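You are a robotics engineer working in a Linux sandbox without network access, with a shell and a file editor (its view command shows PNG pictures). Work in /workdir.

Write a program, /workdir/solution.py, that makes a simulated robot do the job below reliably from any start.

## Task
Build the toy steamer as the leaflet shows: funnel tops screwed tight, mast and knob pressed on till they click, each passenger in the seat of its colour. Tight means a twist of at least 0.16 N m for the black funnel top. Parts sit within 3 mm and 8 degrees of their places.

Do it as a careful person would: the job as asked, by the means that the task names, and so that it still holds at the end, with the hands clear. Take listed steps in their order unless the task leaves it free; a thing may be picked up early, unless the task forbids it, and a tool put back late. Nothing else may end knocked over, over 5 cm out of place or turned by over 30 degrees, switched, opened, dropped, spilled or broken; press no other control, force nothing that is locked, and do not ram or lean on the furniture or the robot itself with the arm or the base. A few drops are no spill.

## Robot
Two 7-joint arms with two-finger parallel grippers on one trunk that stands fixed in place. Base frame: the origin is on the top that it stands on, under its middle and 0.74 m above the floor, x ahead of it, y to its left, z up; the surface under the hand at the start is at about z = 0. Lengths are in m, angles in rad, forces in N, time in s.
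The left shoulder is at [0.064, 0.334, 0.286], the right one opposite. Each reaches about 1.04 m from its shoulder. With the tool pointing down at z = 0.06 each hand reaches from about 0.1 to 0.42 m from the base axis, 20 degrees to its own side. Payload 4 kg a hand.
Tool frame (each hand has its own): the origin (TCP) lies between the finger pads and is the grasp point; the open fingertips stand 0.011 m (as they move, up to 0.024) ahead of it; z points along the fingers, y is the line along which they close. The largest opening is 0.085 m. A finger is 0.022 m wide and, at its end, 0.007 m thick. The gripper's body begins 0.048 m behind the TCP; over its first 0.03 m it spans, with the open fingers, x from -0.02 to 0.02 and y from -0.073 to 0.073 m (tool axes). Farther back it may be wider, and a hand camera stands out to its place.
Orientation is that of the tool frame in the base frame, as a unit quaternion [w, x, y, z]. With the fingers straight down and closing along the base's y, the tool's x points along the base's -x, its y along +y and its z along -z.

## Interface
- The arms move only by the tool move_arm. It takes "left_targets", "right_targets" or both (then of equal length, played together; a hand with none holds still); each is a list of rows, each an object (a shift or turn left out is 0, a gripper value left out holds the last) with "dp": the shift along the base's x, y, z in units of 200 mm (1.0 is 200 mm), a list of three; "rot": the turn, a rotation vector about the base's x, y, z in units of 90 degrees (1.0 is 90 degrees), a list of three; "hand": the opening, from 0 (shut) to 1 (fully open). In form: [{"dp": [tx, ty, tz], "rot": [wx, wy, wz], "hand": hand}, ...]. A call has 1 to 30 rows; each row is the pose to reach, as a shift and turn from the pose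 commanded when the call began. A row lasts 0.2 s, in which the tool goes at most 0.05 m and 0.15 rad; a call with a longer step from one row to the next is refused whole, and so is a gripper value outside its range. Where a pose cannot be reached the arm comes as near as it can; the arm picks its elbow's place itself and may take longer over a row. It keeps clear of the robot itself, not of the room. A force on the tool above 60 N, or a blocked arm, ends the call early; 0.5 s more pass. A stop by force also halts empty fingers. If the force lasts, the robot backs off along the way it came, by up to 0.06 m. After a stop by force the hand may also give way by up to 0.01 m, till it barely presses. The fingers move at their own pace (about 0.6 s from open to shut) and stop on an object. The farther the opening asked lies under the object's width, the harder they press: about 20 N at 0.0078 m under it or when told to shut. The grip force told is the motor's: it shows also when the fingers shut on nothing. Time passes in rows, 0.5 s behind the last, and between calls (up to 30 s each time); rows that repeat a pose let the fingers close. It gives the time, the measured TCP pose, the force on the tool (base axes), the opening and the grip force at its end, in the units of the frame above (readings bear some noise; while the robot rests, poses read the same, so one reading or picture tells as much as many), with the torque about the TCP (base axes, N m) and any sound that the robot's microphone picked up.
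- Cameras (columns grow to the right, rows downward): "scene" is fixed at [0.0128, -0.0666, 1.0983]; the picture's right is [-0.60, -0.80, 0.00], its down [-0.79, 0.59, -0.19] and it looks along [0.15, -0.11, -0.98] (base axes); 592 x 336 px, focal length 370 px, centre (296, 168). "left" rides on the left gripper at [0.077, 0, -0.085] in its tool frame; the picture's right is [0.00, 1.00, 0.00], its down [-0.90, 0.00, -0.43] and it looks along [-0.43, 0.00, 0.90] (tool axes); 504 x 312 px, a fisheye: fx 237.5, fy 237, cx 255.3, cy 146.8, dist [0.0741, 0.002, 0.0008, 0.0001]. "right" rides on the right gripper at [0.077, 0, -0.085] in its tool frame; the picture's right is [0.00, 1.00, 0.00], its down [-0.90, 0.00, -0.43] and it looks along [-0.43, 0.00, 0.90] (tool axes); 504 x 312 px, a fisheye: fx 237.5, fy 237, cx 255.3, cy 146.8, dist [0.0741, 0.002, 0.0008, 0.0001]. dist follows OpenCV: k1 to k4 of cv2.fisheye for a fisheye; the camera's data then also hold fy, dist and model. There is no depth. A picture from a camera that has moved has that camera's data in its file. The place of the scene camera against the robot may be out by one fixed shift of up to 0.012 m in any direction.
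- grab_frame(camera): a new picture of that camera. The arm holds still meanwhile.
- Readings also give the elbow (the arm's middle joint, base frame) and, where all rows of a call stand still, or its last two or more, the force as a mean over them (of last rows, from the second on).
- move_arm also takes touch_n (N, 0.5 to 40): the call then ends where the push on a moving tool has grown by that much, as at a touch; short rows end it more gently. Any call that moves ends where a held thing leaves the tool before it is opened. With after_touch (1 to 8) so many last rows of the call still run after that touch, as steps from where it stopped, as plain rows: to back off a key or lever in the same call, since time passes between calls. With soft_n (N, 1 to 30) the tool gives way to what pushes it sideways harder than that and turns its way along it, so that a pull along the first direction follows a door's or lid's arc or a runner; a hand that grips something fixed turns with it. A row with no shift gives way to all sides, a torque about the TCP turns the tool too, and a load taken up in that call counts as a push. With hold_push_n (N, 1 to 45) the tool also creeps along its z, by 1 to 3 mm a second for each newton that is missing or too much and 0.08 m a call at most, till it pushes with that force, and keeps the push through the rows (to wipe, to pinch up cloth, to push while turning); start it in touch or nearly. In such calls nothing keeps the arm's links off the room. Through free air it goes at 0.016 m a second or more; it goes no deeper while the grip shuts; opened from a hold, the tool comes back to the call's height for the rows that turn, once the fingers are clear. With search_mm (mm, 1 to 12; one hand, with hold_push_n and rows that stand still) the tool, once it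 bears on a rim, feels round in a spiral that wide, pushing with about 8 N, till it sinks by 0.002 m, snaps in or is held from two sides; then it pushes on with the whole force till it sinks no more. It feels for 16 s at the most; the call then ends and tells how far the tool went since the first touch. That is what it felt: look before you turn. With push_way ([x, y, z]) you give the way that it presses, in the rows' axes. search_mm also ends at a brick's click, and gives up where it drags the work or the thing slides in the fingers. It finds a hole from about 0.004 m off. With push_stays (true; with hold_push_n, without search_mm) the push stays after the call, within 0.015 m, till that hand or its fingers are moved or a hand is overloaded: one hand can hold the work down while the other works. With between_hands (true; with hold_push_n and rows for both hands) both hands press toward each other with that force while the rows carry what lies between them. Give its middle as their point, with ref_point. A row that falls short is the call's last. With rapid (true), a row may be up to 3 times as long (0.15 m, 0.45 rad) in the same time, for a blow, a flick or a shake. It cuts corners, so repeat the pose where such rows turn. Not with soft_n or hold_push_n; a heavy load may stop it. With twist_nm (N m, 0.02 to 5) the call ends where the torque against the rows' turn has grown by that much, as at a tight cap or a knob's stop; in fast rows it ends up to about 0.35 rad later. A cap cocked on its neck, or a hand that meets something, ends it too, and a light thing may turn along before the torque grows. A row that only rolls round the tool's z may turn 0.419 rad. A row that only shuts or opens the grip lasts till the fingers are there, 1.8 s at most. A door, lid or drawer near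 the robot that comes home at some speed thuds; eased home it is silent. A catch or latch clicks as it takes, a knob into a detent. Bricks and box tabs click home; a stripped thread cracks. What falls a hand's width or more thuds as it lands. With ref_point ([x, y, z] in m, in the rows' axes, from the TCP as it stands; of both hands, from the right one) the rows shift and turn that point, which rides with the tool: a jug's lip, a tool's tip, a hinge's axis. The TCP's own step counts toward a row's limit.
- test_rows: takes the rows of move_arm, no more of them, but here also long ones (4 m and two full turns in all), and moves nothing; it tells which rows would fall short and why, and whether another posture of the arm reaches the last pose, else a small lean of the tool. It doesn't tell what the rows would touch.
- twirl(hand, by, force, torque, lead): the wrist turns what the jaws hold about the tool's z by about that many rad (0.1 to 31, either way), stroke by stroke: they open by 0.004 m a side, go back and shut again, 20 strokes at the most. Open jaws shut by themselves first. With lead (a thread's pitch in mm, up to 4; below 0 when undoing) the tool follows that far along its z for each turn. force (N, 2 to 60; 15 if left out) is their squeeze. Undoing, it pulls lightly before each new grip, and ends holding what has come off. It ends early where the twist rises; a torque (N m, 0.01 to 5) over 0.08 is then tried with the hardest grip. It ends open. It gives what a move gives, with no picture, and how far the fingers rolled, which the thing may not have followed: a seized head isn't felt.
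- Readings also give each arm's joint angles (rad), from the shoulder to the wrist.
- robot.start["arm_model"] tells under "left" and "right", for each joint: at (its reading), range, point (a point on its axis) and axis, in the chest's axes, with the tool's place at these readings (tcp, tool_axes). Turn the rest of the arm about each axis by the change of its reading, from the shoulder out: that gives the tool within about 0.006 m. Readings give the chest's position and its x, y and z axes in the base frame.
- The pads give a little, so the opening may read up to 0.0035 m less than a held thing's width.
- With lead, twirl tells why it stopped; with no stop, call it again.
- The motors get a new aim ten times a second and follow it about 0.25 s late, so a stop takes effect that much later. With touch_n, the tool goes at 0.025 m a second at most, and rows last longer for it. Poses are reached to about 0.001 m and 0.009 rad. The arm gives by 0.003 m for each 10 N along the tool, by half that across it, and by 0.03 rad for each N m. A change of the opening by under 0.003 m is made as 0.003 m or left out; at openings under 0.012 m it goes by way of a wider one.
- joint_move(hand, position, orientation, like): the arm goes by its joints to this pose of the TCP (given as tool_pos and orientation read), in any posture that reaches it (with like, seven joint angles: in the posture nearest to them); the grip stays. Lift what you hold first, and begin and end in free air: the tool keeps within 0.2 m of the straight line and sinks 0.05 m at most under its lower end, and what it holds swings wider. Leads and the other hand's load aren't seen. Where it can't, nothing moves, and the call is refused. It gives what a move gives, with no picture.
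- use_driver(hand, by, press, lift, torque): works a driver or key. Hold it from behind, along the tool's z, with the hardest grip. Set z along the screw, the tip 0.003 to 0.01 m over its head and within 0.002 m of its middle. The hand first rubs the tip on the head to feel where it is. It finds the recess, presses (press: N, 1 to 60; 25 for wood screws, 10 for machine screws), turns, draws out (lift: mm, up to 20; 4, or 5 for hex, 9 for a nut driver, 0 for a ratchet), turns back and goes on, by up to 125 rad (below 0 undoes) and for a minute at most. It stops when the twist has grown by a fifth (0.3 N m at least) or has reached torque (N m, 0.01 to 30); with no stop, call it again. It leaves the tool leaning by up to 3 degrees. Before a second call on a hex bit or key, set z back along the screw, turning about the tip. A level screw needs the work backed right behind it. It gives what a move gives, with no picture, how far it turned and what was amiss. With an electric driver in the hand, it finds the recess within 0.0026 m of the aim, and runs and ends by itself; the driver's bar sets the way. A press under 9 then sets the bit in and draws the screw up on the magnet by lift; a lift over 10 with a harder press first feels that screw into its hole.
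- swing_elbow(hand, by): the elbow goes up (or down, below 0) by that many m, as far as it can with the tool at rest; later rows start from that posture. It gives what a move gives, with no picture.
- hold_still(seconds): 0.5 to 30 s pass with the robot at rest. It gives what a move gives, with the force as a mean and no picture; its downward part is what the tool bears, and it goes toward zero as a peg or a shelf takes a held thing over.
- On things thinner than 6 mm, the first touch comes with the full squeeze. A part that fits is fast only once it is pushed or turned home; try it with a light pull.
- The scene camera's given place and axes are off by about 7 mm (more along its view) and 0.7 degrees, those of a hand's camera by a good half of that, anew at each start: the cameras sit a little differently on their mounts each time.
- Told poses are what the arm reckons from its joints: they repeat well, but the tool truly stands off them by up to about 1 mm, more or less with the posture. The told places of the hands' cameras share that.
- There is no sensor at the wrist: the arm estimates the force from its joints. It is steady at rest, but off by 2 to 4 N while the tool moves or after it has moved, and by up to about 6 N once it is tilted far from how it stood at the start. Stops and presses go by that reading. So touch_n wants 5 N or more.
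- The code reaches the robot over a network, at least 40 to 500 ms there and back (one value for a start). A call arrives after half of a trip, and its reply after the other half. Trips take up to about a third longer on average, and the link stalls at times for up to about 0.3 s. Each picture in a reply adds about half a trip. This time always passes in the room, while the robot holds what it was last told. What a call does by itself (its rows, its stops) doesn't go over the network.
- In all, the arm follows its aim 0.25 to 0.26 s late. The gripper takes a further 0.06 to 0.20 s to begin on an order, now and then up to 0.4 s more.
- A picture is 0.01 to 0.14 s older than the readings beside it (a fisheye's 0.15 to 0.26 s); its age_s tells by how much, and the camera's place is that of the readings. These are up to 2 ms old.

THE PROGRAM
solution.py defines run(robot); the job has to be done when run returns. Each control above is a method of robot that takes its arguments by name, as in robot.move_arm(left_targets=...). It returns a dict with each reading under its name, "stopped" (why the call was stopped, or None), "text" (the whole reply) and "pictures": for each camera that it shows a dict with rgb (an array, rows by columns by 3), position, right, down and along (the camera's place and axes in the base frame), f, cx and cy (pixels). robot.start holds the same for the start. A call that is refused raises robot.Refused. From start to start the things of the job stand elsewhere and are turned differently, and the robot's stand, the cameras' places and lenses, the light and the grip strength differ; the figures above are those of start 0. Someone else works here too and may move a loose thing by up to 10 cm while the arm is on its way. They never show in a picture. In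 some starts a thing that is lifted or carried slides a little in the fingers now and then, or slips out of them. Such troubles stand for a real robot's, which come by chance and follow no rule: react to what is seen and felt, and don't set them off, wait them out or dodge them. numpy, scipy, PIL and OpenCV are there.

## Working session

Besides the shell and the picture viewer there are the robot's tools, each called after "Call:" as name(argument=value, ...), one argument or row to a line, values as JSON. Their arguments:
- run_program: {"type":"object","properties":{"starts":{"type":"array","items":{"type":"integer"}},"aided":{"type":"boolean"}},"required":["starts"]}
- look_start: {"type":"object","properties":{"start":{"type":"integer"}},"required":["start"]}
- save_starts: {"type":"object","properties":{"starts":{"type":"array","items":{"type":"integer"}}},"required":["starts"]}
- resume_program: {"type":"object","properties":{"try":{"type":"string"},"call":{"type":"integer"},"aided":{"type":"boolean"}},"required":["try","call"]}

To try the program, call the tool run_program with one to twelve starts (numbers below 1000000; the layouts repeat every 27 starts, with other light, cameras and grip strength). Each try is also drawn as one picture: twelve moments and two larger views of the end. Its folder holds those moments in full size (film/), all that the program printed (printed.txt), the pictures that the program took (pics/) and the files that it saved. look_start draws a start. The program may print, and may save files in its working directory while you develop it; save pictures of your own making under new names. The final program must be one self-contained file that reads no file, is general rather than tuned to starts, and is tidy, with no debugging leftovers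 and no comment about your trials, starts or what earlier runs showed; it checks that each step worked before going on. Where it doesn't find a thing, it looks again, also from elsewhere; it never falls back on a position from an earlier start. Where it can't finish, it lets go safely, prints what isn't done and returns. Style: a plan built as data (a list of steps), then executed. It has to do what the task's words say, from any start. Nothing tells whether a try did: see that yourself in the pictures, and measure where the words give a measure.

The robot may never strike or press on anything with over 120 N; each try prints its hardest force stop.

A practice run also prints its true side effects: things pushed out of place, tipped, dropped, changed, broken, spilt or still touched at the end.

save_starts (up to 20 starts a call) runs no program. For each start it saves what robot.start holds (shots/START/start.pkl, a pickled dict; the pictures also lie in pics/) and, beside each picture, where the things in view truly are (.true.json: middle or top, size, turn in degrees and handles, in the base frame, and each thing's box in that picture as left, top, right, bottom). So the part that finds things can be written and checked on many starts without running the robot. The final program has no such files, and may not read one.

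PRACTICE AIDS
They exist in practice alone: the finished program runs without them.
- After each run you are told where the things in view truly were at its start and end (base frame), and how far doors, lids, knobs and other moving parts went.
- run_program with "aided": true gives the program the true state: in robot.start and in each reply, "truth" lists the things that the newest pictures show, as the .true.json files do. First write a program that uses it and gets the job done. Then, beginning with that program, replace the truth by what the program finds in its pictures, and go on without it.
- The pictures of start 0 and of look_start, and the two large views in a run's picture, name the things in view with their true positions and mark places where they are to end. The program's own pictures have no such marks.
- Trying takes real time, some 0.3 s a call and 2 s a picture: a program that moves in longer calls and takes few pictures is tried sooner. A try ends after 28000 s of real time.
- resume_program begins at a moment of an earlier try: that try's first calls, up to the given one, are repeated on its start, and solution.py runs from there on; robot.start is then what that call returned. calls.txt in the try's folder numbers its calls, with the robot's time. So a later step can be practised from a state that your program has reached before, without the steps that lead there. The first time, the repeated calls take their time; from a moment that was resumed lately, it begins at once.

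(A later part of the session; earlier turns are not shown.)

View /workdir/v/a.png

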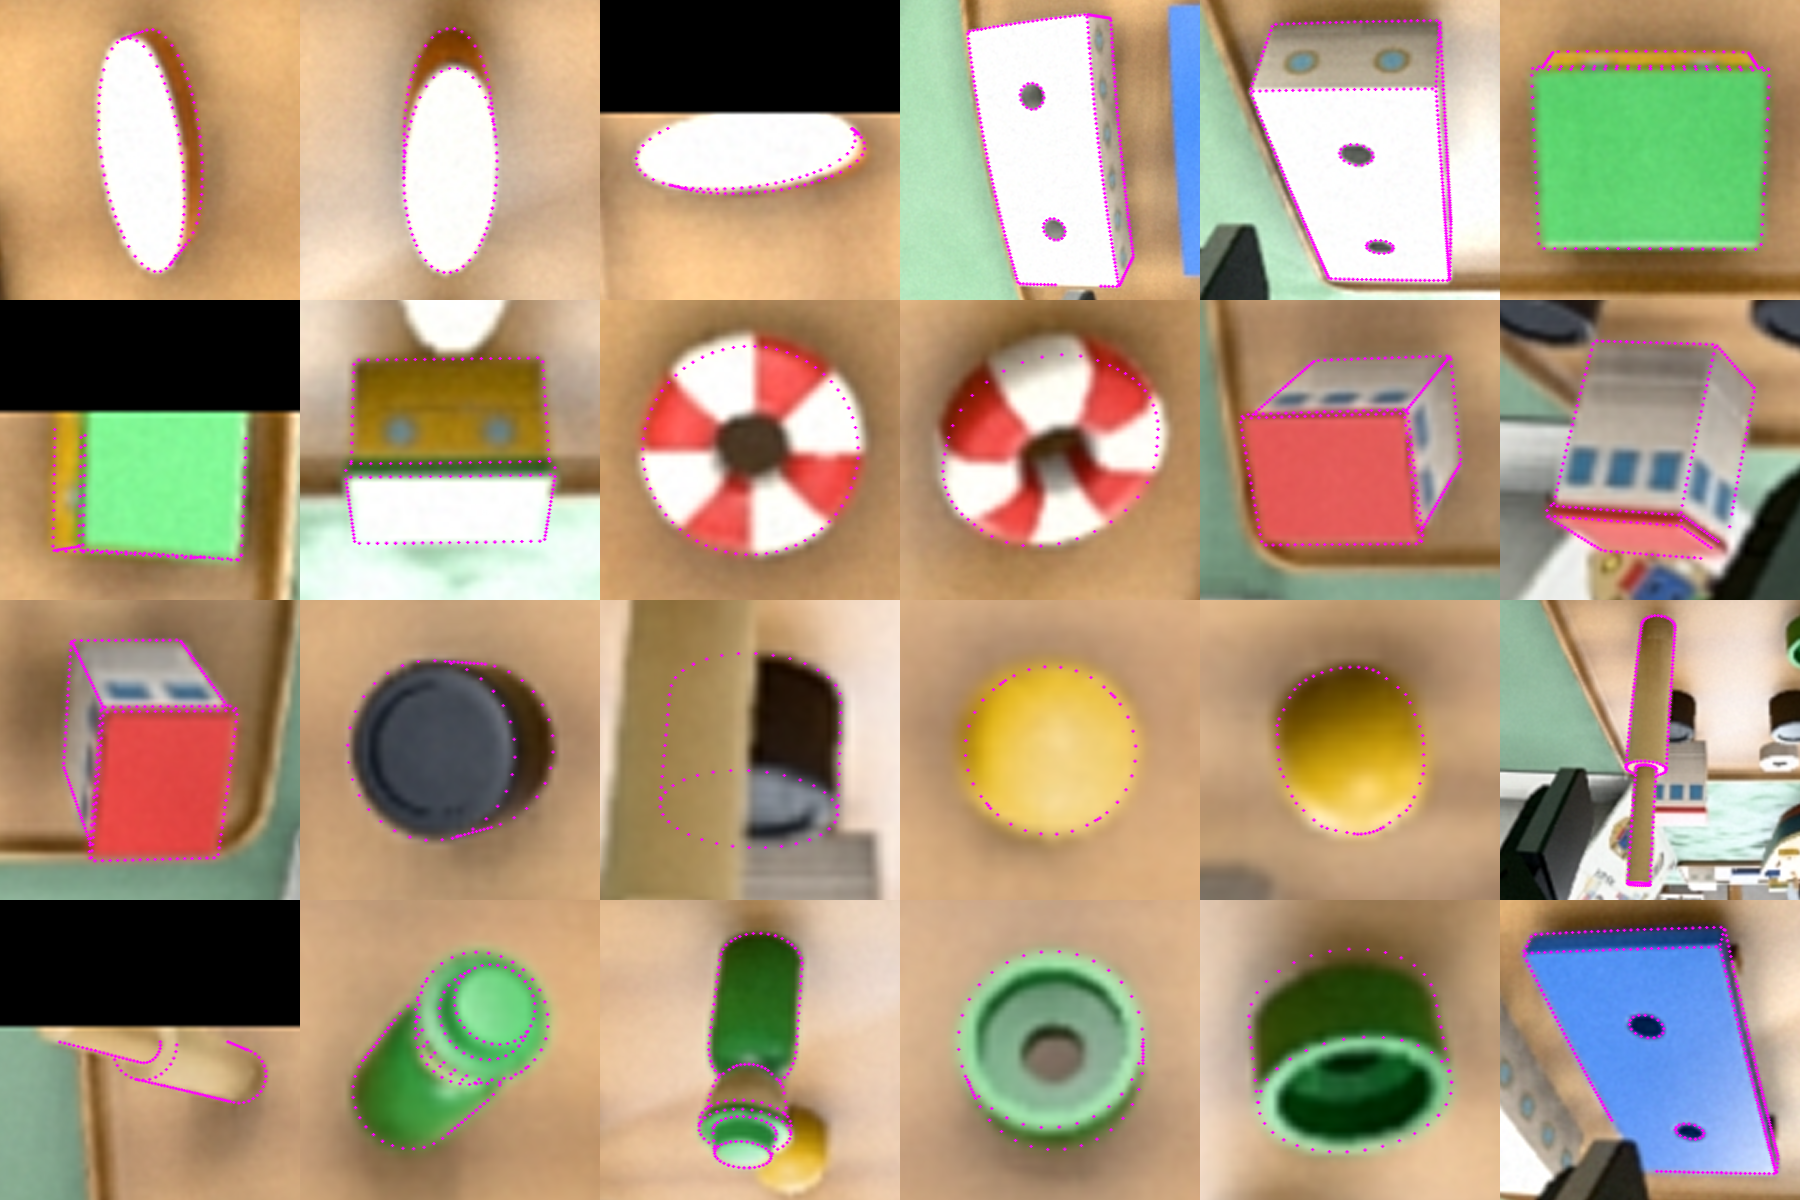

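```bash
cd /workdir; ls -la; ls src; wc -l src/*
```

```text
total 8444
drwxr-xr-x  8 agent agent    4096 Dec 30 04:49 .
drwxr-xr-x 22 root  root     4096 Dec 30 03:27 ..
-rw-r--r--  1 agent agent     296 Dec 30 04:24 cal25.npy
-rw-r--r--  1 agent agent     360 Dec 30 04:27 cal25b.npy
-rw-r--r--  1 agent agent    2486 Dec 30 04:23 cam.py
-rw-r--r--  1 agent agent    1562 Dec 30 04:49 dv.py
-rw-r--r--  1 agent agent 8499924 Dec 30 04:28 hc.pkl
-rw-r--r--  1 agent agent     781 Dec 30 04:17 leaf.py
-rw-r--r--  1 agent agent    2088 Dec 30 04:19 lib0.py
-rw-r--r--  1 agent agent    1739 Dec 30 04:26 m1.py
-rw-r--r--  1 agent agent     443 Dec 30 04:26 m2.py
-rw-r--r--  1 agent agent     912 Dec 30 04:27 m3.py
-rw-r--r--  1 agent agent     690 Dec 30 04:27 m4.py
-rw-r--r--  1 agent agent    1215 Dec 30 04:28 m5.py
-rw-r--r--  1 agent agent    1597 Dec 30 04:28 m6.py
-rw-r--r--  1 agent agent    2947 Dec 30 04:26 meas.py
drwxr-xr-x  2 agent agent    4096 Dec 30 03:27 pics
drwxr-xr-x  7 agent agent    4096 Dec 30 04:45 runs
drwxr-xr-x 32 agent agent    4096 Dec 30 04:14 shots
-rw-r--r--  1 agent agent    3153 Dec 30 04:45 solution.py
drwxr-xr-x  2 agent agent    4096 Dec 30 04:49 src
drwxr-xr-x  3 agent agent    4096 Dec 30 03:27 start0
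-rw-r--r--  1 agent agent     543 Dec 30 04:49 t1.py
-rw-r--r--  1 agent agent     667 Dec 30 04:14 tab.py
-rw-r--r--  1 agent agent   38322 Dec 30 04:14 tab.txt
drwxr-xr-x  2 agent agent    4096 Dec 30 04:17 v
a_head.py
b_shapes.py
c_vision.py
   75 src/a_head.py
  256 src/b_shapes.py
  356 src/c_vision.py
  687 total
```

```bash
cd /workdir; cat src/a_head.py src/b_shapes.py
```

```text
"""Builds the toy steamer of the leaflet with two arms and their hand cameras."""
from dataclasses import dataclass, field
from functools import cached_property
from itertools import product

import cv2
import numpy as np
from scipy.spatial.transform import Rotation

MM = 1e-3
DEG = np.pi / 180
UP = np.array([0.0, 0.0, 1.0])


# ---------------------------------------------------------------- poses

def shift(x=0.0, y=0.0, z=0.0):
    pose = np.eye(4)
    pose[:3, 3] = x, y, z
    return pose


def turn(x=0.0, y=0.0, z=0.0):
    pose = np.eye(4)
    pose[:3, :3] = cv2.Rodrigues(np.array([x, y, z], float))[0]
    return pose


def inverse(pose):
    result = np.eye(4)
    result[:3, :3] = pose[:3, :3].T
    result[:3, 3] = -pose[:3, :3].T @ pose[:3, 3]
    return result


def moved(pose, points):
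    return np.asarray(points, float) @ pose[:3, :3].T + pose[:3, 3]


def nudged(pose, change, pivot=(0.0, 0.0, 0.0)):
    """The pose after a shift and a turn along the outer axes, the turn about a point of the body."""
    centre = moved(pose, pivot)
    return shift(*(centre + change[:3])) @ turn(*change[3:6]) @ shift(*-centre) @ pose


def placed(pose, position):
    result = pose.copy()
    result[:3, 3] = position
    return result


def raised(pose, height):
    return shift(z=height) @ pose


def rotation_between(first, second):
    return Rotation.from_matrix(second[:3, :3] @ first[:3, :3].T).as_rotvec()


def heading(pose):
    return np.arctan2(pose[1, 0], pose[0, 0])


def wrapped(angle, period=2 * np.pi):
    return (angle + period / 2) % period - period / 2


def norm(vectors):
    return np.linalg.norm(vectors, axis=-1)


def unit(vectors):
    return vectors / (norm(vectors)[..., None] + 1e-12)


# ---------------------------------------------------------------- shapes

class Solid:
    """A convex body, given in mm as a stack of level rings that run counter-clockwise."""

    def __init__(self, rings, colour=None, top=None, contrast=(0, 0, 0), spacing=2.0):
        self.rings = np.asarray(rings, float) * MM
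        self.colour, self.top = colour, top or colour
        self.contrast = unit(np.array(contrast, float))
        self.spacing = spacing * MM
        self.flat = len(self.rings) == 1
        self.corners = self.rings.reshape(-1, 3)
        self.centre = (self.corners.min(0) + self.corners.max(0)) / 2
        self.radius = norm(self.corners - self.centre).max()
        ahead = np.roll(self.rings, -1, axis=1)
        sides = unit(np.cross(ahead[1:] - self.rings[:-1], self.rings[1:] - ahead[:-1]))
        self.normals = np.vstack([sides.reshape(-1, 3), -UP, UP])
        anchors = np.vstack([self.rings[:-1].reshape(-1, 3), self.rings[0, 0], self.rings[-1, 0]])
        self.offsets = (self.normals * anchors).sum(1)

    @cached_property
    def edges(self):
        """Points along all edges, with each edge's direction and its two faces."""
        levels, count, _ = self.rings.shape
        last = len(self.normals) - 1
        faces = np.vstack([np.full(count, last - 1), np.arange(last - 1).reshape(-1, count), np.full(count, last)])
        start = np.vstack([self.corners, self.rings[:-1].reshape(-1, 3)])
        end = np.vstack([np.roll(self.rings, -1, axis=1).reshape(-1, 3), self.rings[1:].reshape(-1, 3)])
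        one = np.r_[faces[:-1].ravel(), np.roll(faces[1:-1], 1, axis=1).ravel()]
        other = np.r_[faces[1:].ravel(), faces[1:-1].ravel()]
        pieces = np.maximum(1, np.round(norm(end - start) / self.spacing)).astype(int)
        edge = np.repeat(np.arange(len(start)), pieces)
        along = np.concatenate([(np.arange(n) + 0.5) / n for n in pieces])[:, None]
        return start[edge] + along * (end - start)[edge], unit(end - start)[edge], one[edge], other[edge]

    def contour(self, eye):
        """Points of the outline and of the sharp edges that face the eye; their directions; outward ways."""
        points, tangents, one, other = self.edges
        facing = self.normals @ eye > self.offsets
        sharp = (self.normals[one] * self.normals[other]).sum(1) < 0.5
        shown = (facing[one] != facing[other]) | (facing[one] & sharp)
        outward = points - self.centre if self.flat else self.normals[one] + self.normals[other]
        return points[shown], tangents[shown], outward[shown]

    @cached_property
    def skin(self):
        """Points spread over the faces, away from the edges, with normals and colours."""
        count = self.rings.shape[1]
        ahead = np.roll(self.rings, -1, axis=1)
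        spots = [(0.5, 0.5)] if count > 8 else list(product((0.2, 0.5, 0.8), (0.3, 0.7)))
        points, faces = [], []
        for across, high in spots:
            line = self.rings + across * (ahead - self.rings)
            points.append((line[:-1] + high * (line[1:] - line[:-1])).reshape(-1, 3))
            faces.append(np.arange(len(self.normals) - 2))
        for face, ring in ((-2, self.rings[0]), (-1, self.rings[-1])):
            rim = np.vstack([ring, (ring + np.roll(ring, -1, axis=0)) / 2]) if count <= 8 else ring
            for share in (0.55, 0.8):
                points.append(ring.mean(0) + share * (rim - ring.mean(0)))
                faces.append(np.full(len(rim), face))
        points, faces = np.vstack(points), np.concatenate(faces)
        return points, self.normals[faces], np.where(faces == -1, self.top, self.colour)

    def gap(self, points):
        """About how far points lie outside; below 0 they lie inside."""
        return (points @ self.normals.T - self.offsets).max(-1)

    def hides(self, points, eye, margin):
        """Whether the body, grown by the margin, lies between each point and the eye."""
        hidden = np.zeros(len(points), bool)
        rays = eye - points
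        near = norm(np.cross(unit(rays), self.centre - points)) < self.radius + margin
        if self.flat or not near.any():
            return hidden
        depth = self.offsets + margin - points[near] @ self.normals.T
        rate = rays[near] @ self.normals.T
        when = depth / np.where(np.abs(rate) < 1e-12, 1e-12, rate)
        enters = np.where(rate < 0, when, 0).max(1).clip(0)
        leaves = np.where(rate >= 0, when, 1).min(1)
        hidden[near] = leaves > enters
        return hidden


def level(outline, z):
    return np.c_[outline, np.full(len(outline), float(z))]


def oval(half_x, half_y, count=32):
    angle = np.arange(count) * 2 * np.pi / count
    return np.c_[half_x * np.cos(angle), half_y * np.sin(angle)]


def oblong(x0, x1, y0, y1):
    return np.array([[x0, y0], [x1, y0], [x1, y1], [x0, y1]], float)


def prism(outline, z0, z1, *colours, **options):
    return Solid([level(outline, z0), level(outline, z1)], *colours, **options)


def block(length, width, z0, z1, *colours, **options):
    return prism(oblong(-length / 2, length / 2, -width / 2, width / 2), z0, z1, *colours, **options)


def lathe(profile, *colours, at=(0, 0), count=32, **options):
    return Solid([level(oval(r, r, count) + at, z) for r, z in profile], *colours, **options)


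def rod(diameter, z0, z1, *colours, **options):
    return lathe([(diameter / 2, z0), (diameter / 2, z1)], *colours, **options)


def hole(diameter, z, at=(0, 0)):
    return lathe([(diameter / 2, z)], "any", at=at, count=16)


@dataclass(eq=False)
class Shape:
    """A thing's bodies, from the middle of its foot. Bodies without a colour only hide and obstruct."""
    name: str
    solids: list
    period: float = 0.0
    width: float = 0.0
    grip_level: float = 0.0
    reversible: bool = False

    @cached_property
    def corners(self):
        return np.vstack([solid.corners for solid in self.solids])

    @cached_property
    def height(self):
        return self.corners[:, 2].max()

    @cached_property
    def radius(self):
        return norm(self.corners[:, :2]).max()

    @cached_property
    def middle(self):
        return UP * self.height / 2

    @cached_property
    def cloud(self):
        points = np.vstack([solid.edges[0] for solid in self.solids if not solid.flat])
        return thinned(points, 4 * MM)

    @cached_property
    def skin(self):
        parts = [solid.skin for solid in self.solids if solid.colour and not solid.flat]
        points, normals, colours = (np.concatenate(column) for column in zip(*parts))
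        keep = thinning(points, max(3 * MM, self.radius / 12))
        return points[keep], normals[keep], colours[keep]

    def hides(self, points, eye, margin):
        return np.any([solid.hides(points, eye, margin) for solid in self.solids], axis=0)

    def contour(self, eye):
        parts = [(*solid.contour(eye), solid.contrast) for solid in self.solids if solid.colour]
        points, tangents, outward = (np.vstack([part[i] for part in parts]) for i in range(3))
        contrast = np.vstack([np.tile(part[3], (len(part[0]), 1)) for part in parts])
        shown = ~self.hides(points, eye, -0.2 * MM)
        return points[shown], tangents[shown], outward[shown], contrast[shown]


def thinning(points, spacing):
    return np.unique(np.round(points / spacing).astype(int), axis=0, return_index=True)[1]


def thinned(points, spacing):
    return points[thinning(points, spacing)]


def hull_outline():
    stern = np.linspace(0, np.pi / 2, 16)
    bow = np.linspace(0, 1, 24)
    side = np.vstack([np.c_[-126.9 - 47.9 * np.cos(stern), 57.6 * np.sin(stern)],
                      np.c_[65.1 + 110.2 * bow, 57.6 * (1 - bow ** 2.36)]])
    return np.vstack([side[::-1], side[1:-1] * [1, -1]])


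def passenger(colour):
    return Shape(f"{colour} passenger", [
        lathe([(8.2, 0), (9, 1), (9, 25), (8.2, 28), (5.5, 31)], colour),
        lathe([(4.5, 31), (7, 34), (7.8, 38), (7, 42)], "wood"),
        rod(18, 42, 44, colour), lathe([(6.2, 44), (5.5, 49)], colour)], width=18 * MM, grip_level=14 * MM)


DECK_LEVEL = 40
POSTS = [(12, 0), (-48, 0)]
SEATS = {"blue": (-101, 42), "purple": (-101, -42), "yellow": (63, 42), "green": (63, -42)}
SEAT_CONTRAST = {"blue": (-1, -0.6, 0.3), "purple": (-0.5, -1, 0.3),
                 "yellow": (-0.1, -0.1, -1), "green": (-1, -0.2, -0.5)}

HULL = Shape("hull", [
    prism(hull_outline(), DECK_LEVEL - 4, DECK_LEVEL, "wood", contrast=(1, 0.3, 0), spacing=3),
    *[rod(25.4, DECK_LEVEL, 47, colour, at=at, contrast=SEAT_CONTRAST[colour]) for colour, at in SEATS.items()],
    *[rod(10, DECK_LEVEL, 138, at=at, count=12) for at in POSTS],
    rod(8, DECK_LEVEL, 62, at=(-150, 0), count=12), rod(8, DECK_LEVEL, 50, at=(125, 0), count=12)],
    period=2 * np.pi)
BOAT = Shape("lifeboat", [prism(oval(27, 9.5, 40), 0, 15, "orange", "white")],
             period=np.pi, width=19 * MM, grip_level=4 * MM)
SALOON = Shape("saloon", [block(120, 54, 0, 30, "white"), hole(11, 30, (30, 0)), hole(11, 30, (-30, 0))],
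               period=np.pi, width=54 * MM, grip_level=19 * MM, reversible=True)
DECK = Shape("upper deck", [block(124, 58, 0, 8, "blue"), hole(11, 8, (30, 0)), hole(11, 8, (-30, 0))],
             period=np.pi, width=58 * MM, grip_level=-4 * MM, reversible=True)
CABIN = Shape("cabin", [block(32, 40, 0, 25, "yellow"), block(34, 42, 25, 28, "green")],
              period=np.pi, width=42 * MM, grip_level=11 * MM)
WHEELHOUSE = Shape("wheelhouse", [block(32, 40, 0, 51, "white"), block(34, 42, 51, 54, "red")],
                   period=np.pi, width=42 * MM, grip_level=26 * MM)
FUNNEL = Shape("funnel", [rod(30, 0, 34, "red"), hole(11, 34)], width=30 * MM, grip_level=12 * MM, reversible=True)
BAND = Shape("funnel band", [rod(30, 0, 12, "white"), hole(11, 12)],
             width=30 * MM, grip_level=2.5 * MM, reversible=True)
TOP = Shape("funnel top", [rod(30, 0, 22, "black")], width=30 * MM, grip_level=4 * MM)
BUOY = Shape("lifebuoy", [lathe([(11, 0), (14.9, 1.6), (16.5, 5.5), (14.9, 9.4), (11, 11)], "striped")],
             width=33 * MM, grip_level=2 * MM, reversible=True)
MAST = Shape("mast", [rod(16, 0, 72, "wood"), rod(8, 72, 117, "wood")], width=16 * MM, grip_level=50 * MM)
BASKET = Shape("basket", [rod(28, 0, 16, "green")], width=28 * MM, grip_level=3 * MM)
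KNOB = Shape("knob", [lathe([(7, 0), (9.7, 4), (10.5, 10), (9.5, 15), (7, 19), (3, 21.5)], "yellow")],
             width=21 * MM, grip_level=3 * MM)
PASSENGERS = {colour: passenger(colour) for colour in SEATS}


# ---------------------------------------------------------------- the hand

MAX_OPENING = 85 * MM
CAMERA_TILT = 25.5 * DEG
CAMERA_MOUNT = shift(0.077, 0, -0.085) @ turn(y=-CAMERA_TILT) @ turn(z=np.pi / 2)


def fingertip(opening):
    """How far ahead of the TCP the fingertips stand."""
    return np.sqrt(57.1 ** 2 - (opening / MM / 2 - 4.9) ** 2) * MM - 32 * MM


def hand_shape(opening):
    """The hand in the tool frame: first what its own camera sees of it, then the rest."""
    inner, tip = opening / MM / 2, fingertip(opening) / MM
    solids = []
    for side in (1, -1):
        def section(half_x, y0, y1, z):
            return level(oblong(-half_x, half_x, *sorted((side * y0, side * y1))), z)
        solids += [
            Solid([section(11, inner, inner + 11, tip - 37), section(11, inner, inner + 7, tip)], spacing=4),
            Solid([section(15, inner - 1, inner + 32, tip - 60), section(15, inner, inner + 30, tip - 43),
                   section(13, inner, inner + 11, tip - 37)], spacing=6),
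            Solid([section(19.5, 5, 50 + inner / 2, -82), section(19.5, inner - 3, inner + 32, tip - 55)], spacing=6)]
    solids += [block(36, 70, -100, -59, spacing=6), rod(77, -150, -96, count=16, spacing=12),
               prism(oblong(38, 101, -17, 17), -128, -80, spacing=10),
               prism(oblong(30, 82, -46, 46), -164, -137, spacing=12), rod(84, -320, -150, count=12, spacing=20)]
    return Shape("hand", solids)


SEEN_OF_HAND = 8
```

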